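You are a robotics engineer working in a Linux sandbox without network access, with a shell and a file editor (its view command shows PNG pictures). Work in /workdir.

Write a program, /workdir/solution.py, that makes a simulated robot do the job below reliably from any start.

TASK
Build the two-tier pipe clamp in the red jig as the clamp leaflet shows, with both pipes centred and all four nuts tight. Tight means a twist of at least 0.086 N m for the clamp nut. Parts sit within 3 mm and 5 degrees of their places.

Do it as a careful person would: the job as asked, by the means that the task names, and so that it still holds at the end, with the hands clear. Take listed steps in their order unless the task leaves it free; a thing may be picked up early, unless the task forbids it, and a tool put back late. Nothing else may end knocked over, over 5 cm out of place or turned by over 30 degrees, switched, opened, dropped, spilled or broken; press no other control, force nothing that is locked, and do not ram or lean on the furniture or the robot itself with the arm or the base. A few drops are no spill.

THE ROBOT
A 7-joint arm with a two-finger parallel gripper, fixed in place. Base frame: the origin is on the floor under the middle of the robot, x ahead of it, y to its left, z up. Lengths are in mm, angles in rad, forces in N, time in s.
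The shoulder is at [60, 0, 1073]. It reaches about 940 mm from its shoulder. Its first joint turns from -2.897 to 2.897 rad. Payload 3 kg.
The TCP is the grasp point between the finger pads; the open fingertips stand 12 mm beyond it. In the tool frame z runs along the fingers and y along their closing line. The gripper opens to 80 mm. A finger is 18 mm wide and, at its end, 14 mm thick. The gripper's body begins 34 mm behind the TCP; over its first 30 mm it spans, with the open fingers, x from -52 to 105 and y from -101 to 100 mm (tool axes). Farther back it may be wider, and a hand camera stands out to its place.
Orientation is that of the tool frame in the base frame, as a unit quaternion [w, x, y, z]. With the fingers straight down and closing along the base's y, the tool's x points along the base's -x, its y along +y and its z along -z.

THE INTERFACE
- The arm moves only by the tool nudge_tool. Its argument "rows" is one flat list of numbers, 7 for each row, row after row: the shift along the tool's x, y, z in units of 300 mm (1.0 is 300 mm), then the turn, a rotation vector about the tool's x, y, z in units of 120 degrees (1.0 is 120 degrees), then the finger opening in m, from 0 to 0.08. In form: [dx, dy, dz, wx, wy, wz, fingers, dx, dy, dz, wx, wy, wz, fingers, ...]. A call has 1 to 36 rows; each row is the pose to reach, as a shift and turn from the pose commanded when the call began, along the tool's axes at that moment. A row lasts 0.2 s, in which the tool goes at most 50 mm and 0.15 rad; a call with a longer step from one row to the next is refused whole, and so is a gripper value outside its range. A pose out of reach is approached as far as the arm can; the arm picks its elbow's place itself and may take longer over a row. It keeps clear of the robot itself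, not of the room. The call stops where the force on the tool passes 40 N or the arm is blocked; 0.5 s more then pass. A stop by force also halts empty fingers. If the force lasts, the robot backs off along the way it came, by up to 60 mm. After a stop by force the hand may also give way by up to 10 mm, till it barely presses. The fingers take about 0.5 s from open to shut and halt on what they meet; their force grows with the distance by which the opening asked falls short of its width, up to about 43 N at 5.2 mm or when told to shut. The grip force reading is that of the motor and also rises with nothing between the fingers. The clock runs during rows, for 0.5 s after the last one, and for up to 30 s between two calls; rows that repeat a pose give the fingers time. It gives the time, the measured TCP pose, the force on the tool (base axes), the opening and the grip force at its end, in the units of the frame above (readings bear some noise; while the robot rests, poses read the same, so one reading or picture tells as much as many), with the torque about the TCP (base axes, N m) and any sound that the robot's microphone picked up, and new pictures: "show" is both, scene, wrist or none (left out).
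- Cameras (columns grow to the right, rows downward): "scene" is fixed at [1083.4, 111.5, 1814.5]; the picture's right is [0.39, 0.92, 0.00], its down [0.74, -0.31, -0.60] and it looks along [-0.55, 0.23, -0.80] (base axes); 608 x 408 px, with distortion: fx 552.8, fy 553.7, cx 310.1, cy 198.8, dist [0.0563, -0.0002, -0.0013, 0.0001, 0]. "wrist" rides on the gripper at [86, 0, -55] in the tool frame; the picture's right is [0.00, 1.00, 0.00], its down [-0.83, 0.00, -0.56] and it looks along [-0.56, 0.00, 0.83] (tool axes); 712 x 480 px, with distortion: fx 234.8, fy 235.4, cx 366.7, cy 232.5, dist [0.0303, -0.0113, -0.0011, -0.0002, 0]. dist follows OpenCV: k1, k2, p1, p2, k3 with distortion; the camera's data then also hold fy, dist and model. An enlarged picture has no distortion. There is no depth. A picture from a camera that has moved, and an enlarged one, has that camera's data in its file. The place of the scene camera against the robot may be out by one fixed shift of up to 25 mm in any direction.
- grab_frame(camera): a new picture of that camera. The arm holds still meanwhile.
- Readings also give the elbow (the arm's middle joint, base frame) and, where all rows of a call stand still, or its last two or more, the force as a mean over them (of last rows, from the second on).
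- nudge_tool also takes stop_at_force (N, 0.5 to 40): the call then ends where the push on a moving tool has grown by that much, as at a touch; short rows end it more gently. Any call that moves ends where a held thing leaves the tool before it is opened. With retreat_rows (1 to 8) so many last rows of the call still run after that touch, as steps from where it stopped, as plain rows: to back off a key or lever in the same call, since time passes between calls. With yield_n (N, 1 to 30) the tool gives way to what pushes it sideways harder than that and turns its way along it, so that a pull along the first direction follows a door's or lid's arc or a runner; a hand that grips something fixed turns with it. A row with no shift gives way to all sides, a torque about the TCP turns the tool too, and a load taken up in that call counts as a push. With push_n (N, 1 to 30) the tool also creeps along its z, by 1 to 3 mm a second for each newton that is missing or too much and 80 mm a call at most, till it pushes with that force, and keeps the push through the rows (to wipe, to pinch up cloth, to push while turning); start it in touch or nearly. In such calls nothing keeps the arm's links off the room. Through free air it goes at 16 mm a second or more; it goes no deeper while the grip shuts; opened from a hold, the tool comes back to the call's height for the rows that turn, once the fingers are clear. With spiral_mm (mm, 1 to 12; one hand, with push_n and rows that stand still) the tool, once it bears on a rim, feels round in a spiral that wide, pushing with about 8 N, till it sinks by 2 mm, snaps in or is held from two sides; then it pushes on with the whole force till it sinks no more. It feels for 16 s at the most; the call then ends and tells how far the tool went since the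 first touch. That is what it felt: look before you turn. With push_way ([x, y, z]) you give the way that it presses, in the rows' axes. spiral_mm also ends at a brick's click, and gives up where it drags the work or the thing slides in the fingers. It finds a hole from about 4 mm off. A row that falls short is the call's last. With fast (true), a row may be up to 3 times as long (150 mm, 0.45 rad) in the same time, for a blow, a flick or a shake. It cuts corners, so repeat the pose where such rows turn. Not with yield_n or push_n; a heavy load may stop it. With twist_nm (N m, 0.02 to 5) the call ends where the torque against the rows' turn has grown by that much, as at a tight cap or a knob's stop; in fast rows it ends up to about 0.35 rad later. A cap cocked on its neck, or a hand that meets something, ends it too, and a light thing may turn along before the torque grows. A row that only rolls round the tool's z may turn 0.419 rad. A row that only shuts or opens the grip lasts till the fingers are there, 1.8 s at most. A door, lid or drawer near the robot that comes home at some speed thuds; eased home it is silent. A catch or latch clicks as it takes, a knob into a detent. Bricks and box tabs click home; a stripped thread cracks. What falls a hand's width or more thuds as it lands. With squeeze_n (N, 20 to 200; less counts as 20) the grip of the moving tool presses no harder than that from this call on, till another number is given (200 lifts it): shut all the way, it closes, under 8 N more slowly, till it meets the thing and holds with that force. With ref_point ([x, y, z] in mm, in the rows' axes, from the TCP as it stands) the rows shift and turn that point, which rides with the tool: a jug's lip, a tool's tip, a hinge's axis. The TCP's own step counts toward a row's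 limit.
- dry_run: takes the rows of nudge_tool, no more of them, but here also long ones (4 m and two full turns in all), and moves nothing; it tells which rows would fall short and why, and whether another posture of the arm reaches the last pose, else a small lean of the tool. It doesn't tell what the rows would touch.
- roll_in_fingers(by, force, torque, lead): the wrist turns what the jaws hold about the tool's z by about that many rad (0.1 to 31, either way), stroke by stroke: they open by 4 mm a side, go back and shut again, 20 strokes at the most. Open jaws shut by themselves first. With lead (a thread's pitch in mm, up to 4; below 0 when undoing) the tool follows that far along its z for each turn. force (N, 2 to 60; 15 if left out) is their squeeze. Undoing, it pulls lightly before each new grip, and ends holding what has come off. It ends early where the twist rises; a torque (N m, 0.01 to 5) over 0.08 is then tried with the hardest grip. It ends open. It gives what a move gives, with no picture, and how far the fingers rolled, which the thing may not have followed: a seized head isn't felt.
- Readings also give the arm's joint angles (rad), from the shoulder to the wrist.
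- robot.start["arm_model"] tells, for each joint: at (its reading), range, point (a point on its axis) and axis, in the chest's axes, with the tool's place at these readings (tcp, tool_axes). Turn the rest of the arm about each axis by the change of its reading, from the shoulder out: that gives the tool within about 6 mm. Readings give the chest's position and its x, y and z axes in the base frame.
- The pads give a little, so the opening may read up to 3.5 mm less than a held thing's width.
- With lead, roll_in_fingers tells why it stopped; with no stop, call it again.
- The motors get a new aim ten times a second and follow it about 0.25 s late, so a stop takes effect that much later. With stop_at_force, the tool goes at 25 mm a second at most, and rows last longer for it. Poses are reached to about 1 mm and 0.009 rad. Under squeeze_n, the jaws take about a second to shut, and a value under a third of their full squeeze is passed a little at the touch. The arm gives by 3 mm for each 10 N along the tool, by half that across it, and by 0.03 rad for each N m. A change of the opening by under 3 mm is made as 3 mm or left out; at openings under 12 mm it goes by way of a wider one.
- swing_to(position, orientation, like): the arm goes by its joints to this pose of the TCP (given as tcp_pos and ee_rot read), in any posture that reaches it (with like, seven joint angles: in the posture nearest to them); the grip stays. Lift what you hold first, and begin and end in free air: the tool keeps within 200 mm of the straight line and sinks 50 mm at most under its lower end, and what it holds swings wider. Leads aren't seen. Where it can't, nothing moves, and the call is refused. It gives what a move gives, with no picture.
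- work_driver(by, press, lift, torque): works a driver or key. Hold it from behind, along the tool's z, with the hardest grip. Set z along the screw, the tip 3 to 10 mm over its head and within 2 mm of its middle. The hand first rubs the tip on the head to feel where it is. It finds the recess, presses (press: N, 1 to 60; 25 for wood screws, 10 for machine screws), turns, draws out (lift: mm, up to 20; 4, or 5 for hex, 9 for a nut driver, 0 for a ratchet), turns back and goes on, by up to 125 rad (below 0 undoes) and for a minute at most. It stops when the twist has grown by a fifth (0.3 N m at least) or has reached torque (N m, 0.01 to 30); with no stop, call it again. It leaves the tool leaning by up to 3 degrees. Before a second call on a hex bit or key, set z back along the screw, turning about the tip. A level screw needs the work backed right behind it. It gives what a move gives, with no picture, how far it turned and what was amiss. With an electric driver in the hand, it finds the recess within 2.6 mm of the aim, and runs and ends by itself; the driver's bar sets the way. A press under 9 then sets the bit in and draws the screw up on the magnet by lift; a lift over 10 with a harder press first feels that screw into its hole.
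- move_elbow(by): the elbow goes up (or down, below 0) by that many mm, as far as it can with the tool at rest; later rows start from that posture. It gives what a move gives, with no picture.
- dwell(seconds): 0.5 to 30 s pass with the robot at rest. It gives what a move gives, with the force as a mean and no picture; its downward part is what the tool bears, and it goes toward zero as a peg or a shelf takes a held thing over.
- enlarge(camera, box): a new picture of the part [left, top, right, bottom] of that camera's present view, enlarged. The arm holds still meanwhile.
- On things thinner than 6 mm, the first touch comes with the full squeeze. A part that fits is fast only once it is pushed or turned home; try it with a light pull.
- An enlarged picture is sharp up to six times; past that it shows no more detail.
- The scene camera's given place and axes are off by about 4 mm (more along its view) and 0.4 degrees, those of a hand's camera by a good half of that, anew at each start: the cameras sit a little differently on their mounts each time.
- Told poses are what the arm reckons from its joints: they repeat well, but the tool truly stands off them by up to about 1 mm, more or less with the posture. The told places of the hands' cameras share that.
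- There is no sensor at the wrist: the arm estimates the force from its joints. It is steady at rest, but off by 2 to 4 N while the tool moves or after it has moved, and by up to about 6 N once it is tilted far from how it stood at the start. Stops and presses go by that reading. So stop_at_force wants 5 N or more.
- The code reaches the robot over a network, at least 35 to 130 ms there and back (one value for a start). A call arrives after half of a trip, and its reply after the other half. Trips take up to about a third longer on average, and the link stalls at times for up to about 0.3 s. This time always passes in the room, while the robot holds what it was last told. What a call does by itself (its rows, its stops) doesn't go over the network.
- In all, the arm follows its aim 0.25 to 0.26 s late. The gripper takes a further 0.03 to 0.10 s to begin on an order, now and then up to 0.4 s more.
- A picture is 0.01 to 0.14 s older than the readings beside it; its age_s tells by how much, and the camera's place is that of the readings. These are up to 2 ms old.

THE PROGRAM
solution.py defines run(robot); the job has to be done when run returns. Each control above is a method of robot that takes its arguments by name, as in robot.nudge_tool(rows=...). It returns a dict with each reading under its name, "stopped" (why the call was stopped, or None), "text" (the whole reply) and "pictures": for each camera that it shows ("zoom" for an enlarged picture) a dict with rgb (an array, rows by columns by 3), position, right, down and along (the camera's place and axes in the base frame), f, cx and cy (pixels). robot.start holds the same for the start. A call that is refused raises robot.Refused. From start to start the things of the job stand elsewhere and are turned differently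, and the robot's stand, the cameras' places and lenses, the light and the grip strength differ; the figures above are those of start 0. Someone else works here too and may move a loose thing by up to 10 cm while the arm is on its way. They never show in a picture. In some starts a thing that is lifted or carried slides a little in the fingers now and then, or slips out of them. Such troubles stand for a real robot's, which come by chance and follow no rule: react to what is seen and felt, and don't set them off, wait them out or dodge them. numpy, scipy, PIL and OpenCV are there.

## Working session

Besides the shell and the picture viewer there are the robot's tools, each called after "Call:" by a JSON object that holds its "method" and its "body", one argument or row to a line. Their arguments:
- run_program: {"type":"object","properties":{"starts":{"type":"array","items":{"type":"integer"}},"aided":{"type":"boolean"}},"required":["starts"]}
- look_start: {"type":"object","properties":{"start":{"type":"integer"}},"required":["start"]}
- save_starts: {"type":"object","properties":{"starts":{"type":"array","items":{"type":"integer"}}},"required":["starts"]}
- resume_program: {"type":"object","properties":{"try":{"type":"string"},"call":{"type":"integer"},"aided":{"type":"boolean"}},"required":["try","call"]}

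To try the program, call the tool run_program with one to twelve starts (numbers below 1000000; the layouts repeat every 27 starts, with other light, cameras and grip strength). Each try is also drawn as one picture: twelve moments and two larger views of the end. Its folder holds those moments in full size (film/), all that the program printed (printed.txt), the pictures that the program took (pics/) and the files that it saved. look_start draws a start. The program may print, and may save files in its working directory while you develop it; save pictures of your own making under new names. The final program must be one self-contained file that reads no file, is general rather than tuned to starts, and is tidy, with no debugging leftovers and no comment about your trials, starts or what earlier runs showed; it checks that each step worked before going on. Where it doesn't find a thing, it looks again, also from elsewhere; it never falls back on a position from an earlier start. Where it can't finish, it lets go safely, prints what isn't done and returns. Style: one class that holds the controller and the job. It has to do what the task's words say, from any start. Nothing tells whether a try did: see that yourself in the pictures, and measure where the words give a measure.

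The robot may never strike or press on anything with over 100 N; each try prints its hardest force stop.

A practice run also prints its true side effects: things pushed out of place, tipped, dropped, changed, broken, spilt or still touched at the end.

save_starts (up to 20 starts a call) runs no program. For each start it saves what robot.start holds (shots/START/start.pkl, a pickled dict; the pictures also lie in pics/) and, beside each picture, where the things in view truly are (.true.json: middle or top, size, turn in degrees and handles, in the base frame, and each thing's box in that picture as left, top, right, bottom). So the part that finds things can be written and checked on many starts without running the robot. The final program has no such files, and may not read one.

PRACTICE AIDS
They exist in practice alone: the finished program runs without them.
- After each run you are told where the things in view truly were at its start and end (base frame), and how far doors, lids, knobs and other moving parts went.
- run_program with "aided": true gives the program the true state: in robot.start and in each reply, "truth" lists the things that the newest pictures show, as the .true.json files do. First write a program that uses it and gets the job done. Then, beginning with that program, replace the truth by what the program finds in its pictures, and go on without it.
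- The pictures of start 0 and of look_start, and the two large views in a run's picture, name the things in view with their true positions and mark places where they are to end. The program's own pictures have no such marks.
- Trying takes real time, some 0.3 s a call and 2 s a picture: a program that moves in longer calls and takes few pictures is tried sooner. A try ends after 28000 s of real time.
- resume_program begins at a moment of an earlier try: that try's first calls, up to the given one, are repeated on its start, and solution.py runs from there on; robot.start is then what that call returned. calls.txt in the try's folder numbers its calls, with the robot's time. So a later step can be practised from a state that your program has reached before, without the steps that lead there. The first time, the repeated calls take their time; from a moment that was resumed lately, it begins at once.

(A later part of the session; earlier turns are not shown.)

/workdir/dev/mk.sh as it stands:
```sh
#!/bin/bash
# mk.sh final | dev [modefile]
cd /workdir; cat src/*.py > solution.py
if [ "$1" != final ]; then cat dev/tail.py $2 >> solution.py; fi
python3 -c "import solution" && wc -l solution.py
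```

View /workdir/tmp/a.png

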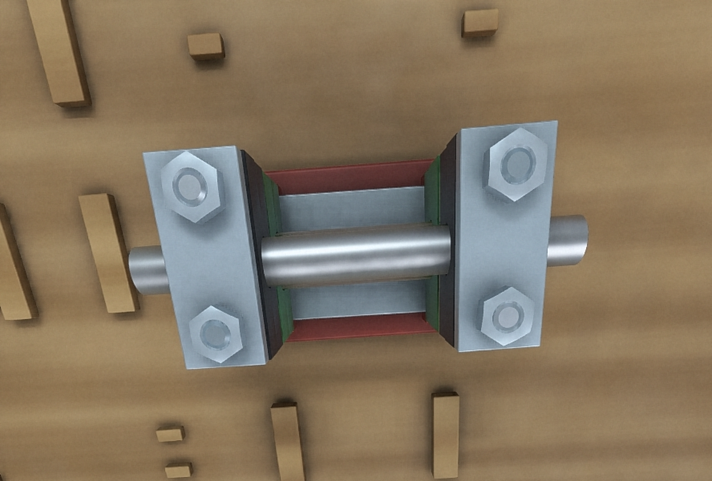

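```bash
cd /workdir && cat src/a_geometry.py src/b_shapes.py src/c_vision.py
```

```text
"""Builds the two-tier pipe clamp in the red jig.

Every part is located by fitting its edges to enlarged pictures of the hand camera: where it lies, how it sits in
the fingers, and where it has ended. Lengths are in mm and angles in rad; poses are 4 x 4 matrices.
"""
from contextlib import suppress
from functools import lru_cache
from itertools import count, product
from operator import attrgetter, itemgetter
from types import SimpleNamespace as Record

import cv2
import numpy as np
from scipy import ndimage, optimize, signal
from scipy.spatial.transform import Rotation

X, Y, Z = np.eye(3)
CORNERS = np.array(list(product((1, -1), repeat=3)))


# ---------------------------------------------------------------- poses

def turn(vector):
    return cv2.Rodrigues(np.array(vector, float))[0]


def turn_vector(rotation):
    return Rotation.from_matrix(rotation).as_rotvec()


def pose(position=(0, 0, 0), rotation=np.eye(3)):
    result = np.eye(4)
    result[:3, :3], result[:3, 3] = rotation, position
    return result


def inverse(frame):
    return pose(-frame[:3, :3].T @ frame[:3, 3], frame[:3, :3].T)


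def apply(frame, points):
    return np.asarray(points, float) @ frame[:3, :3].T + frame[:3, 3]


def local(frame, points):
    return (np.asarray(points, float) - frame[:3, 3]) @ frame[:3, :3]


def shifted(frame, shift):
    return pose(frame[:3, 3] + shift, frame[:3, :3])


def norm(vectors):
    return np.sqrt(np.sum(np.square(vectors), axis=-1))


def unit(vectors):
    return vectors / np.maximum(norm(vectors), 1e-9)[..., None]


def wrap(angle, period=2 * np.pi):
    return (angle + period / 2) % period - period / 2


def yaw_of(frame):
    return np.arctan2(frame[1, 0] - frame[0, 1], frame[0, 0] + frame[1, 1])


def apart(a, b):
    """Distance and angle between two poses."""
    return norm(a[:3, 3] - b[:3, 3]), np.arccos(np.clip((np.sum(a[:3, :3] * b[:3, :3]) - 1) / 2, -1, 1))


def swing(source, target):
    """The shortest rotation that takes one direction to another."""
    axis = np.cross(source, target)
    return turn(unit(axis) * np.arctan2(norm(axis), source @ target))


# ---------------------------------------------------------------- shapes of the parts, each about its middle

def box_distance(points, middle, half):
    excess = np.abs(points - middle) - half
    return norm(np.maximum(excess, 0)) + np.minimum(excess.max(axis=-1), 0)


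def rod_distance(points, middle, radius, half, axis=2):
    offset = points - middle
    side, end = norm(np.delete(offset, axis, axis=-1)) - radius, np.abs(offset[..., axis]) - half
    return np.hypot(np.maximum(side, 0), np.maximum(end, 0)) + np.minimum(np.maximum(side, end), 0)


def quarter(points):
    return np.concatenate([np.abs(points[..., :2]), points[..., 2:]], axis=-1)


def line(a, b, step=2.5):
    """Samples of an edge: each row holds a point and the edge's direction there."""
    a, b = np.array(a, float), np.array(b, float)
    samples = max(1, int(norm(b - a) / step))
    share = (np.arange(samples)[:, None] + 0.5) / samples
    return np.hstack([a + share * (b - a), np.tile(unit(b - a), (samples, 1))])


def arc(middle, radius, u=X, v=Y, span=2 * np.pi, samples=24):
    angle = (np.arange(samples)[:, None] + 0.5) / samples * span
    return np.hstack([middle + radius * (np.cos(angle) * u + np.sin(angle) * v), np.cos(angle) * v - np.sin(angle) * u])


def mirrored(edges):
    """Edges given for one quarter of a part, completed to the whole."""
    return np.vstack([edge * np.tile([x, y, 1], 2) for edge in edges for x, y in product((1, -1), repeat=2)])


def make_shape(name, colour, half, edges, distance, **more):
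    """half: half sizes; distance: signed distance from the surface; rods: round lengths, seen by their outline;
    face: height of the edges that show best from above; period: the turn about z after which it looks the same;
    sided: whether it has an upper side; round: whether it looks the same however it is rolled about x;
    grips: rows of point, closing line, width and cost."""
    shape = dict(rods=[], face=half[2], period=np.pi, sided=True, round=False, long=max(half) > 40, grips=[])
    return Record(name=name, colour=colour, half=np.array(half, float), edges=edges, distance=distance,
                  **{**shape, **more})


def altered(record, **changes):
    return Record(**{**vars(record), **changes})


def bar_shape(name, colour, height, groove=0.0):
    """A half shell with its groove upward, or a flat plate."""
    top = height / 2
    edges = [line((14.85, 34.85, -top), (14.85, 34.85, top))]
    for z, start in ((top - 0.15, groove), (0.15 - top, 0)):
        edges += [line((0, 34.85, z), (15, 34.85, z)), line((14.85, start, z), (14.85, 35, z), 2.4),
                  arc((0, STUD_Y, z), 5.65, Y, X, np.pi, 12)]
    if groove:
        edges += [line((0, groove, top), (15, groove, top)), arc((15, 0, top), groove, Y, -Z, np.pi / 2, 7)]

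    def distance(points):
        block = box_distance(points, 0, (15, 35, top))
        return np.maximum(block, groove - np.hypot(points[..., 1], points[..., 2] - top)) if groove else block

    grips = [(X * x, Y, 70, abs(x) / 10) for x in (0, 6, -6)]
    grips += [(Y * y - Z * groove / 3 * (y == 0), X, 30, 2 + abs(y) / 20) for y in (0, 14, -14, 24, -24)]
    return make_shape(name, colour, (15, 35, top), mirrored(edges), distance, sided=groove > 0, grips=grips)


def nut_shape():
    edges = [arc(Z * side * z, radius) for side in (1, -1) for z, radius in ((4, 5.26), (3.3, 4.57))]
    flat = np.vstack([line((8.5, 4.9, -3.3), (8.5, 4.9, 3.3), 1.5)]
                     + [line(*((8.5, 4.9 * y, side * (4 - 0.7 * y * y)) for y in ends), 1.1)
                        for side in (1, -1) for ends in ((-1, -1 / 3), (-1 / 3, 1 / 3), (1 / 3, 1))])
    sixths = [turn(Z * k * np.pi / 3) for k in range(6)]
    edges += [np.hstack([flat[:, :3] @ sixth.T, flat[:, 3:] @ sixth.T]) for sixth in sixths]
    normals = np.array([sixth @ X for sixth in sixths[:3]])

    def distance(points):
        outside = np.maximum(np.abs(points @ normals.T).max(axis=-1) - 8.5, np.abs(points[..., 2]) - 4)
        return np.maximum(outside, np.clip(np.abs(points[..., 2]) + 1.26, 4.57, 5.26) - norm(points[..., :2]))

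    grips = [(0 * X, sixth @ across, width, cost)
             for sixth in sixths[:3] for across, width, cost in ((X, 17, 0), (Y, 19, 3))]
    grips += [(sixth @ X * 5, Z, 8, 4) for sixth in sixths]
    return make_shape("nut", "steel", (8.5, 9.8, 4), np.vstack(edges), distance,
                      period=np.pi / 3, sided=False, grips=grips)


def stud_plate_shape():
    edges = [line(start, (65, 30, z), 4) for z in (-48, -43.4) for start in ((0, 30, z), (65, 0, z))]
    edges += [arc((STUD_X, STUD_Y, 48), 3.4), arc((STUD_X, STUD_Y, 46.4), 4.9)]
    rods = [((x, y, 27), (x, y, 45), 4.8) for x, y in STUDS]

    def distance(points):
        return np.minimum(box_distance(points, Z * -45.7, (65, 30, 2.3)),
                          rod_distance(quarter(points), (STUD_X, STUD_Y, -0.8), 5, 47.2))

    return make_shape("stud plate", "steel", (65, 30, 48), mirrored(edges), distance, rods=rods, face=-43.4,
                      grips=[(X * x - Z * 45.7, Y, 60, 0) for x in (10, -10)])


def pipe_shape(name, radius):
    """A pipe along x."""
    edges = [arc(X * end, r, Y, Z, samples=30) for end in (85, -85) for r in (radius, radius - 2.1)]
    grips = [(X * x, turn(X * roll) @ Y, 2 * radius, abs(x) / 20 + abs(roll))
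             for x in (12, -12, 35, -35) for roll in (0, 0.3, -0.3, 0.6, -0.6)]
    return make_shape(name, "steel", (85, radius, radius), np.vstack(edges),
                      lambda points: rod_distance(points, 0, radius, 85, 0),
                      rods=[((-84, 0, 0), (84, 0, 0), radius)], face=0, sided=False, round=True, grips=grips)


def jig_shape():
    edges = [line(*ends, 3) for z in (-10.5, -3.8) for ends in (((0, 43.6, z), (76, 43.6, z)),
                                                                ((77.7, 0, z), (77.7, 42, z)))]
    for x, y, z in ((65.7, 30.65, 6.8), (65.7, 30.65, 11), (71.9, 36, 11), (71.9, 36, -3.8)):
        edges += [line((37, y, z), (x - 0.7, y, z)), line((x, 0, z), (x, y, z))]
    edges += [line((36.1, 0, 6.8), (36.1, 30, 6.8)), line((36.1, 31, 11), (36.1, 36, 11)),
              line((71.9, 36, -3.8), (71.9, 36, 11))]

    def distance(points):
        ends = np.maximum(box_distance(quarter(points), X * 54, (17.9, 36, 11)),
                          -box_distance(points, Z * 16.8, (65.7, 30.65, 10)))
        return np.minimum(ends, box_distance(points, Z * -7.15, (77.7, 43.6, 3.35)))

    return make_shape("jig", "red", (78, 44, 11), mirrored(edges), distance)


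def block_shape(name, half):
    edges = [line(np.multiply(half, start), half, 6) for start in ((0, 1, 1), (1, 0, 1))]
    return make_shape(name, "wood", half, mirrored(edges), lambda points: box_distance(points, 0, half))


STUD_X, STUD_Y = 50.0, 22.5
STUDS = [(STUD_X, STUD_Y), (-STUD_X, -STUD_Y), (STUD_X, -STUD_Y), (-STUD_X, STUD_Y)]
BOARD = block_shape("board", (290, 160, 4.5))
JIG, STUD_PLATE, NUT = jig_shape(), stud_plate_shape(), nut_shape()
GREEN, BLACK = bar_shape("green half shell", "green", 20, 12.9), bar_shape("black half shell", "black", 16, 9.45)
SPACER, COVER = bar_shape("gold spacer plate", "gold", 4), bar_shape("silver cover plate", "steel", 7)
THICK_PIPE, THIN_PIPE = pipe_shape("thick pipe", 12.5), pipe_shape("thin pipe", 9)
STUD_TIPS = altered(STUD_PLATE, face=48, half=np.array((24, 24, 48)))
STUD_BASE = altered(STUD_PLATE, edges=STUD_PLATE.edges[STUD_PLATE.edges[:, 2] < 0], rods=[])


# ---------------------------------------------------------------- pictures and the fitting of shapes to them

def tints(rgb):
    """How reddish and how yellowish colours are, whatever their brightness."""
    tone = np.log(np.asarray(rgb, np.float32) + 8)
    return tone[..., :2] - tone[..., 1:]


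def make_view(picture, correction=np.eye(4), cast=None):
    """A picture with its camera. The correction turns the told pose of the camera into the measured one.
    cast: the tint of grey things, by default that of most of the picture; rim: how many pixels at the border are
    of no use; screens: the things that may hide others."""
    told = pose(picture["position"], Rotation.from_matrix(
        np.column_stack([picture[axis] for axis in ("right", "down", "along")])).as_matrix())
    rgb, rim = np.ascontiguousarray(picture["rgb"], np.uint8), 3
    focal = np.array([picture["f"], picture.get("fy", picture["f"])])
    centre = np.array([picture["cx"], picture["cy"]]) - 0.5
    if picture.get("dist") is not None:
        matrix = np.array([[focal[0], 0, centre[0]], [0, focal[1], centre[1]], [0, 0, 1]])
        rgb, rim = cv2.undistort(rgb, matrix, np.array(picture["dist"], float)), 12
    if cast is None:
        cast = np.median(tints(cv2.blur(rgb, (5, 5))), axis=(0, 1))
    tone = np.log(cv2.GaussianBlur(rgb.astype(np.float32), (0, 0), 0.9) + 40)
    return Record(rgb=rgb, tone=tone, field=edge_field(tone), light=np.percentile(rgb[::8, ::8].mean(axis=-1), 60),
                  told=told, camera=told @ correction, focal=focal, centre=centre, size=np.array(rgb.shape[1::-1]),
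                  cast=cast, rim=rim, screens=[])


def project(view, points):
    seen = local(view.camera, points)
    return seen[..., :2] / np.maximum(seen[..., 2:], 1.0) * view.focal + view.centre


def rays(view, pixels):
    plane = (np.asarray(pixels, float) - view.centre) / view.focal
    return unit(np.concatenate([plane, np.ones_like(plane[..., :1])], axis=-1) @ view.camera[:3, :3].T)


def on_level(view, pixels, height):
    way, eye = rays(view, pixels), view.camera[:3, 3]
    return eye + way * (height - eye[2]) / np.minimum(way[..., 2:], -1e-3)


def in_picture(view, pixels):
    return np.all((pixels >= view.rim) & (pixels < view.size - view.rim), axis=-1)


def pixels_per_mm(view, point):
    return view.focal[0] / max(local(view.camera, point)[2], 20.0)


def sample(image, pixels):
    return cv2.remap(image, pixels.astype(np.float32), None, cv2.INTER_LINEAR, borderMode=cv2.BORDER_REPLICATE)


def hidden(screen, points, eye):
    """Which of the points a thing hides from the eye."""
    points = local(screen.frame, points)
    sight = local(screen.frame, eye) - points + 1e-9
    low, high = np.sort([(side * screen.shape.half - points) / sight for side in (1, -1)], axis=0)
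    enter, leave = np.maximum(low.max(axis=1), 1 / norm(sight)), np.minimum(high.min(axis=1), 1)
    result = enter < leave
    if result.any():
        shares = np.linspace(enter[result], leave[result], 14)[1:-1, :, None]
        result[result] = screen.shape.distance(points[result] + shares * sight[result]).min(axis=0) < 0
    return result


def visible_edges(view, shape, frame):
    """The edge points of a shape that the camera can see: their places, pixels and normals in the picture."""
    eye = local(frame, view.camera[:3, 3])
    edges = [shape.edges]
    for a, b, radius in shape.rods:
        axis = unit(np.subtract(b, a))
        out = eye - a - (eye - a) @ axis * axis
        near = min(radius / max(norm(out), 1e-6), 1.0)
        for side in (1, -1):
            offset = radius * (near * unit(out) + side * np.sqrt(1 - near ** 2) * np.cross(axis, unit(out)))
            edges.append(line(a + offset, b + offset))
    edges = np.vstack(edges)
    steps = np.array([0.7, 1.5, 3, 5, 8, 12, 18, 26, 36])[:, None, None]
    edges = edges[shape.distance(edges[:, :3] + steps * unit(eye - edges[:, :3])).min(axis=0) > -0.05]
    points, ways = apply(frame, edges[:, :3]), edges[:, 3:] @ frame[:3, :3].T
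    pixels = project(view, points)
    keep = in_picture(view, pixels)
    for screen in view.screens:
        keep[keep] = ~hidden(screen, points[keep], view.camera[:3, 3])
    along = unit(project(view, points + 0.1 * ways) - pixels)
    return points[keep], pixels[keep], along[keep, ::-1] * (1, -1)


def find_edges(view, pixels, normals, reach):
    """For each pixel, the offset along its normal to the likeliest edge in the picture, and how sure that is."""
    span = int(np.ceil(reach)) + 6
    offsets = np.arange(-span, span + 1)
    across = pixels[:, None] + offsets[:, None] * normals[:, None]
    along = normals[:, None, ::-1] * (1, -1)
    profile = sum(sample(view.tone, across + k * along) for k in (-2, -1, 0, 1, 2)) / 5
    change = profile[:, 2:] - profile[:, :-2]
    grey = change.mean(axis=-1)
    slope = np.hypot(grey, norm(change - grey[..., None]))
    before, middle, after = slope[:, 4:-6], slope[:, 5:-5], slope[:, 6:-4]
    shading = np.minimum(slope[:, :-10], slope[:, 10:])
    crisp = np.maximum(middle - shading, 0) ** 2 / (middle + 1e-6) * ((middle >= before) & (middle > after))
    sure = crisp ** 2 / (crisp ** 2 + 0.018 ** 2)
    merit = sure * crisp ** 0.25 * np.exp(-0.5 * (offsets[6:-6] / (0.8 * reach)) ** 2)
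    best = np.arange(len(pixels)), merit.argmax(axis=1)
    bend = np.minimum(before[best] - 2 * middle[best] + after[best], -1e-9)
    return offsets[6:-6][best[1]] + np.clip(0.5 * (before[best] - after[best]) / bend, -0.5, 0.5), sure[best]


def robust_step(jacobian, offset, sure, reach, stiffness, pull):
    """Least squares that disregards stray edges; the stiffness holds the step toward the pull."""
    step = np.zeros(jacobian.shape[1])
    for share in (1.0, 0.6, 0.4, 0.3, 0.3):
        weight = sure / (1 + ((offset - jacobian @ step) / max(share * reach, 1.0)) ** 2) ** 2
        weighted = jacobian.T * (weight / (reach / 2) ** 2)
        step = np.linalg.solve(weighted @ jacobian + stiffness, weighted @ offset + stiffness @ pull)
    return step


def nudged(frame, step):
    return pose(frame[:3, 3] + step[:3], turn(step[3:]) @ frame[:3, :3])


# How freely a fit may shift (mm) and turn (rad) a pose along and about x, y and z.
FREE = (10, 10, 10, 0.3, 0.3, 0.3)
LEVEL = (10, 10, 10, 0.0003, 0.0003, 0.3)
STANDING = (10, 10, 1, 0.001, 0.001, 0.3)
GRIPPED = (10, 1, 10, 0.03, 0.3, 0.03)
GOOD_FIT, FAIR_FIT, POOR_FIT, CLEARLY_BETTER = 0.68, 0.42, 0.28, 1.35


def edge_field(tone):
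    """The direction of the edge at each pixel, as a doubled angle; its length nears 1 at a clear edge."""
    dx, dy = (cv2.Sobel(tone, cv2.CV_32F, *order, scale=1 / 8) for order in ((1, 0), (0, 1)))
    xx, yy, xy = ((a * b).mean(axis=-1) for a, b in ((dx, dx), (dy, dy), (dx, dy)))
    shading = cv2.erode(cv2.blur(xx + yy, (3, 3)), np.ones((9, 9)))
    return np.dstack([xx - yy, 2 * xy]) / (xx + yy + 8 * shading + 0.013 ** 2)[..., None]


def agreement(field, normals):
    nx, ny = normals.T
    return np.maximum(field[..., 0] * (nx * nx - ny * ny) + field[..., 1] * 2 * nx * ny, 0)


def snap(view, shape, guess):
    """Of many small shifts of a pose across the view, the one in which both its sides and its ends lie on edges."""
    points, _, normals = visible_edges(view, shape, guess)
    if len(points) < 12:
        return guess
    shifts = np.linspace(-12, 12, 19) if shape.long else np.linspace(-8, 8, 33)
    grid = np.array(list(product(shifts, shifts, np.linspace(-0.08, 0.08, 9) if shape.long else [0])))
    steps = np.hstack([grid[:, :2] @ view.camera[:3, :2].T, grid[:, 2:] * Z])
    moved = points + steps[:, None, :3] + np.cross(steps[:, None, 3:], points - guess[:3, 3])
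    rarity = np.sum(normals @ np.linalg.inv(normals.T @ normals + np.eye(2)) * normals, axis=1)
    return nudged(guess, steps[np.argmax(agreement(sample(view.field, project(view, moved)), normals) @ rarity)])


def likeness(view, shape, frame):
    """The share of a shape's edges that the picture bears out, with much weight on its worst side."""
    _, pixels, normals = visible_edges(view, shape, frame)
    if len(pixels) < 12:
        return 0.0
    reach = max(2.0, 0.5 * pixels_per_mm(view, frame[:3, 3]))
    offset, sure = find_edges(view, pixels, normals, reach)
    found = unit(sample(view.field, (pixels + offset[:, None] * normals)[None])[0])
    match = sure * agreement(found, normals) ** 2 * np.exp(-0.5 * (offset / (0.6 * reach)) ** 2)
    outward = normals * np.sign(np.sum(normals * (pixels - pixels.mean(axis=0)), axis=1, keepdims=True))
    sides = np.maximum(outward[::4] @ outward.T, 0) ** 6
    worst = np.min((sides @ match + 2 * match.mean()) / (sides.sum(axis=1) + 2))
    return float(np.sqrt(worst * match.mean()))


def fit(view, shape, guess, slack=FREE, reaches=(3, 2, 1.2, 0.7, 0.4, 0.3)):
    """The pose near the guess whose edges match the picture best, and its likeness."""
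    frame, stiffness = guess, np.diag(1 / np.square(slack))
    for reach_mm in reaches:
        points, pixels, normals = visible_edges(view, shape, frame)
        if len(points) < 12:
            return guess, 0.0
        reach = np.clip(reach_mm * pixels_per_mm(view, frame[:3, 3]), 2.0, 40.0)
        offset, sure = find_edges(view, pixels, normals, reach)
        seen = local(view.camera, points)
        lateral = normals * view.focal / seen[:, 2:]
        slope = np.column_stack([lateral, -np.sum(lateral * seen[:, :2], axis=1) / seen[:, 2]]) @ view.camera[:3, :3].T
        jacobian = np.hstack([slope, np.cross(points - frame[:3, 3], slope)])
        pull = np.r_[guess[:3, 3] - frame[:3, 3], turn_vector(guess[:3, :3] @ frame[:3, :3].T)]
        frame = nudged(frame, robust_step(jacobian, offset, sure, reach, stiffness, pull))
    return frame, likeness(view, shape, frame)


def best_fit(view, shape, guesses, **options):
    return max((fit(view, shape, guess, **options) for guess in guesses), key=itemgetter(1))


def refit(view, shape, expected, guesses, **options):
    """The fit from the expected pose, unless the one from another guess is clearly better."""
    found = fit(view, shape, expected, **options)
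    other = found if found[1] > GOOD_FIT else best_fit(view, shape, [found[0], *guesses], **options)
    return other if other[1] > CLEARLY_BETTER * found[1] else found


def exposure(view, shape, frame):
    """The share of a shape's edges that no other thing hides."""
    clear = altered(view, screens=[])
    return len(visible_edges(view, shape, frame)[0]) / max(len(visible_edges(clear, shape, frame)[0]), 1)
```

```bash
cd /workdir && cat src/d_search.py
```

```text
# ---------------------------------------------------------------- finding things in a picture

TINT_RANGES = {"red": ((0.33, -0.25), (2, 0.17)), "wood": ((0.06, 0.15), (0.42, 0.45)),
               "gold": ((-0.1, 0.42), (0.4, 1.5)), "green": ((-2, 0.1), (-0.2, 1.5)),
               "black": ((-0.22, -0.24), (0.12, 0.13)), "steel": ((-0.22, -0.24), (0.12, 0.13))}


def has_colour(view, rgb, colour):
    (low, high), tint = TINT_RANGES[colour], tints(rgb) - view.cast
    return np.all((tint > low) & (tint < high), axis=-1)


def looks_like(view, shape, frame):
    """Whether the picture shows the part's colour there; a pipe must also shine, and a steel plate stand out."""
    cube = np.stack(np.meshgrid(*[np.linspace(-0.96, 0.96, 15)] * 3), axis=-1).reshape(-1, 3) * shape.half
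    corner = np.r_[shape.half[:2] + 10, shape.face]
    ring = mirrored([line(corner * start, corner, 8) for start in ((0, 1, 1), (1, 0, 1))])[:, :3]
    body = cube[shape.distance(cube) < (-3 if shape.round else -0.8)]
    pixels = [project(view, apply(frame, points)) for points in (body, ring)]
    if min(in_picture(view, some).mean() for some in pixels) < 0.3:
        return False
    inside, around = (sample(view.rgb, some[in_picture(view, some)][None])[0] + 1.0 for some in pixels)
    colour = np.median(inside, axis=0)
    shade = colour.mean() / view.light
    if shape.round:
        stands_out = np.divide(*np.percentile(inside.mean(axis=1), (92, 8))) > 1.12
    else:
        stands_out = shape is NUT or np.mean(norm(np.log(around / colour)) > 0.12) > 0.5
    neutral = {"black": shade < 0.95, "steel": shade > 0.6 and stands_out}
    return has_colour(view, colour, shape.colour) and neutral.get(shape.colour, True)


def level_grid(low, high, cell, height):
    x, y = np.meshgrid(*(np.arange(a, b, cell) for a, b in zip(low[:2], high[:2])))
    return np.stack([x, y, np.full_like(x, height, float)], axis=-1)


def rectangle(points):
    """The least level rectangle round some points: its pose, with x along its length, and its two sizes."""
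    middle, sizes, degrees = cv2.minAreaRect(points[:, :2].astype(np.float32))
    yaw = np.radians(degrees) + (np.pi / 2 if sizes[0] < sizes[1] else 0)
    return pose((*middle, points[0, 2]), turn(Z * yaw)), max(sizes), min(sizes)


def red_patches(view):
    """Rough poses for the jig: red patches, those amid wood first, as far away as their size tells."""
    smooth = cv2.GaussianBlur(view.rgb, (0, 0), 1.2)
    labels, _ = ndimage.label(ndimage.binary_opening(has_colour(view, smooth, "red")))
    found = []
    for label in np.flatnonzero(np.bincount(labels.ravel()) > 300)[1:]:
        patch = labels == label
        around = ndimage.binary_dilation(patch, iterations=int(np.sqrt(patch.sum()) / 5)) & ~patch
        wooden = has_colour(view, smooth[around], "wood").mean()
        eye = view.camera[:3, 3]
        frame, length, width = rectangle(on_level(view, np.argwhere(patch)[:, ::-1], eye[2] - 1000))
        if wooden > 0.3 and 0.4 < width / length < 0.85:
            scale = 2.02 * np.sqrt(JIG.half[0] * JIG.half[1] / (length * width))
            found.append((wooden, pose(eye + (frame[:3, 3] - eye) * scale, frame[:3, :3])))
    return [frame for _, frame in sorted(found, key=lambda patch: -patch[0])]


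def board_around(view, jig):
    """The pose of the wooden board under the jig, and its likeness."""
    grid = level_grid(jig[:3, 3] - 450, jig[:3, 3] + 450, 2, jig[2, 3] - JIG.half[2])
    pixels = project(view, grid)
    wood = has_colour(view, sample(cv2.GaussianBlur(view.rgb, (0, 0), 1), pixels), "wood") & in_picture(view, pixels)
    labels, patches = ndimage.label(ndimage.binary_opening(wood, iterations=2))
    if not patches:
        return jig, 0.0
    near = np.bincount(labels[norm(grid - jig[:3, 3]) < 150], minlength=patches + 1)
    near[0] = 0
    top = rectangle(grid[near[labels] >= 0.15 * near.max()])[0]
    guesses = [top @ pose((x, y, -BOARD.half[2])) for x, y in product((0, -25, 25), (0, -15, 15))]
    board, match = best_fit(view, BOARD, guesses, slack=STANDING, reaches=(14, 9, 6, 4, 3))
    return shifted(board, Z * (guesses[0] - board)[2, 3]), match


def outline_matches(view, shape, ground, lie=np.eye(3), most=10):
    """The poses in which a shape that lies like this on the ground matches the picture's edges best."""
    flat, rise = lie[2, 2] > 0.99, np.abs(lie[2]) @ shape.half
    face = shape.face if flat else rise / 2
    above = Record(camera=pose(Z * 400, np.diag([1, -1, -1])), focal=1, centre=9, size=18, rim=3, screens=[])
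    points, _, normals = visible_edges(above, shape, pose(rotation=lie))
    on_face = np.abs(points[:, 2] - face) < 13
    points, angles = points[on_face], -np.arctan2(*normals[on_face].T[::-1])

    fine, coarse, height = 0.75, int(np.ceil(shape.half.max() / 25)), ground + rise + face
    seen, eye = on_level(view, CORNERS[::2, :2].clip(0) * view.size, height), view.camera[:3, 3]
    grid = level_grid(np.maximum(seen.min(axis=0), eye - 450), np.minimum(seen.max(axis=0), eye + 450), fine, height)
    if min(grid.shape[:2]) < 20:
        return []
    pixels = project(view, grid)
    field = edge_field(sample(view.tone, pixels)) * in_picture(view, pixels)[..., None]
    field, grid = cv2.GaussianBlur(field, (0, 0), 0.5 * coarse)[::coarse, ::coarse], grid[::coarse, ::coarse]
    points = points / (fine * coarse)
    rim = int(norm(points[:, :2]).max()) + 2
    field = np.pad(field, ((rim, rim), (rim, rim), (0, 0)))

    period = shape.period if flat else 2 * np.pi
    yaws, scores = np.linspace(0, period, int(period * rim / 2.6) + 1, endpoint=False), []
    for yaw in yaws:
        stencil = np.zeros((2 * rim + 1, 2 * rim + 1, 2), np.float32)
        columns, rows, _ = np.rint(points @ turn(Z * yaw).T + rim).astype(int).T
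        np.add.at(stencil, (rows, columns), np.column_stack([np.cos(2 * (angles + yaw)), np.sin(2 * (angles + yaw))]))
        scores.append(cv2.matchTemplate(field, stencil / len(points), cv2.TM_CCORR))
    best = np.max(scores, axis=0)
    peaks = np.argwhere((best == ndimage.maximum_filter(best, 15)) & (best > 0.22))
    matches = []
    for peak in sorted(map(tuple, peaks), key=lambda peak: -best[peak])[:most]:
        slant = np.eye(3) if flat or shape is not NUT else swing(Z, unit(eye - grid[peak]))
        yaw = yaws[np.argmax([score[peak] for score in scores])]
        matches.append(pose(grid[peak] - Z * face, slant @ turn(Z * yaw) @ lie))
    return [snap(view, shape, match) for match in matches] if shape.long else matches


OVERTURNED, ON_SIDE, LEANING = turn(Y * np.pi), turn(Y * np.pi / 2), turn(Y * 0.9)


def upright(shape, frame, up=Z):
    """Of the poses in which a part looks the same, the one whose z is nearest to up."""
    if shape.round:
        return frame @ pose(rotation=turn(X * np.arctan2(-up @ frame[:3, 1], up @ frame[:3, 2])))
    return frame if shape.sided or frame[:3, 2] @ up > 0 else frame @ pose(rotation=OVERTURNED)


def levelled(frame):
    """The nearest pose that has one of its axes plumb."""
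    axis = frame[:3, np.abs(frame[2, :3]).argmax()]
    return pose(frame[:3, 3], swing(axis * np.sign(axis[2]), Z) @ frame[:3, :3])


def other_way_up(view, shape, frame):
    """Whether the shading of a half shell shows a groove where this pose has none, or the reverse."""
    facing = unit(local(frame, view.camera[:3, 3]))[2]
    middle = level_grid((-10, -12), (11, 13), 1, shape.half[2] * np.sign(facing))
    shade = np.median(sample(view.tone, project(view, apply(frame, middle))).mean(axis=-1), axis=1)
    return abs(facing) > 0.4 and (np.std(signal.detrend(shade)) > 0.014) != (facing > 0)


def fit_leaning(view, shape, rough, lies):
    """Fits a part that may lean in any direction; the stud plate is first fitted by its base alone."""
    reaches, axes = fit_reaches(shape), [turn(Z * (yaw_of(rough) + k * np.pi / 4)) @ X for k in range(8)]
    if shape is STUD_PLATE:
        reaches, sight, foot = (9, 6, 4, *reaches), unit(view.camera[:3, 3] - rough[:3, 3]), Z * -shape.half[2]
        starts = [shifted(rough, sight * rise) @ pose(X * x) for rise, x in product((0, 12, 24), (0, 12, -12))]
        base = best_fit(view, STUD_BASE, starts, reaches=reaches)[0]
        starts = [pose(apply(base, foot), turn(lean) @ base[:3, :3]) @ pose(-foot)
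                  for lean in [0 * X] + [axis * 0.1 for axis in axes]]
    else:
        angle = 0.5 if shape is NUT else 0.3
        starts = [pose(rough[:3, 3], turn(axis * angle) @ lie[:3, :3]) for lie in lies for axis in axes]
    return fit(view, shape, best_fit(view, shape, starts + [rough], reaches=reaches)[0], reaches=fit_reaches(shape))


def settle(view, shape, guess):
    """Fits a part from a rough guess: it may lie the other way up, higher or lower, or lean on something."""
    reaches = fit_reaches(shape)
    guess, sight = upright(shape, guess), unit(view.camera[:3, 3] - guess[:3, 3])
    other = OVERTURNED if shape is GREEN or shape is BLACK else turn(Z * np.pi / 6) if shape is NUT else None
    lies = [guess, snap(view, shape, guess)]
    if other is not None:
        lies.append(snap(view, shape, guess @ pose(rotation=other)))
    starts = [levelled(shifted(lie, sight * rise)) for lie in lies[1:] for rise in (0, -9, 9)]
    if shape.long:
        starts = [snap(view, shape, start) for start in starts]
    level = best_fit(view, shape, starts + [levelled(guess)], slack=LEVEL, reaches=reaches)
    leaning = best_fit(view, shape, [level[0]] + lies, reaches=reaches)
    least, enough = (0.05, FAIR_FIT) if shape is STUD_PLATE else (0.12, GOOD_FIT)
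    if least < leaning[1] and max(level[1], leaning[1]) < enough and not shape.round:
        leaning = fit_leaning(view, shape, leaning[0], lies[1:])
    level = best_fit(view, shape, [level[0], levelled(upright(shape, leaning[0]))], slack=LEVEL, reaches=reaches)
    lean = apart(upright(shape, leaning[0]), levelled(upright(shape, leaning[0])))[1]
    frame, match = leaning if leaning[1] > level[1] + (0.06 if lean * shape.half.max() > 2.8 else 0.25) else level
    if other is OVERTURNED and other_way_up(view, shape, frame):
        frame, match = fit(view, shape, frame @ pose(rotation=other), LEVEL, reaches)
    return upright(shape, frame), match


def fit_reaches(shape):
    return np.array((3, 2, 1.2, 0.7, 0.4)) * (0.6 if shape is NUT else 1)


def at_height(view, frame, height):
    """The pose at another height that the camera sees in the same direction."""
    return pose(on_level(view, project(view, frame[:3, 3]), height), frame[:3, :3])


CELL, MAP_HALF = 2.0, np.array((640, 440))


def clutter_heights(views, board, things):
    """A map about the board of how high unknown things may stand over the bench, going by their outlines.

    Bare ground is what is plain and joins the board. Whatever stands behind the board may rise like a propped sheet.
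    """
    cells = level_grid(-MAP_HALF, MAP_HALF, CELL, -BOARD.half[2])
    outside = (np.abs(cells[..., :2]) - BOARD.half[:2]).max(axis=-1)
    seen, unknown = np.zeros((2, *outside.shape), bool)
    for view in views:
        busy = cv2.dilate((norm(cv2.GaussianBlur(view.field, (0, 0), 1.5)) > 0.45).astype(np.uint8), np.ones((5, 5)))
        for thing in things:
            outline = project(view, apply(thing.frame, CORNERS * (thing.shape.half + (8, 8, 0))))
            cv2.fillConvexPoly(busy, cv2.convexHull(outline.astype(np.int32)), 0)
        pixels = project(view, apply(board, cells))
        shown = in_picture(view, pixels)
        plain = shown & ((sample(busy, pixels) == 0) | (outside < 12))
        labels, _ = ndimage.label(ndimage.binary_opening(plain, iterations=2))
        seen |= shown
        unknown |= shown & ~np.isin(labels, labels[(outside < 0) & (labels > 0)])
    unknown = ndimage.binary_opening((unknown | ~seen) & (outside > 0), iterations=3)
    depth = ndimage.distance_transform_edt(unknown) * CELL
    heights = np.minimum(8 + depth, np.where(cells[..., 1] < -BOARD.half[1], 10, 70)) * unknown
    behind = ndimage.binary_opening(unknown, iterations=8) & (cells[..., 1] > BOARD.half[1])
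    sheet = ndimage.grey_closing(np.maximum.accumulate(ndimage.maximum_filter(behind, (9, 13))), (1, 90))
    return np.maximum(heights, np.minimum(2.2 * CELL * np.cumsum(sheet, axis=0), 280))
```

```bash
cd /workdir && dev/mk.sh final && awk 'length>120' solution.py | wc -l; python3 -m pyflakes solution.py 2>&1 | head; grep -n "open(\|pickle\|imwrite\|truth" solution.py; cp solution.py tmp/final_032.py; rm -rf tmp/src_032; cp -r src tmp/src_032
```

```text
1682 solution.py
0
python3.13: No module named pyflakes
```

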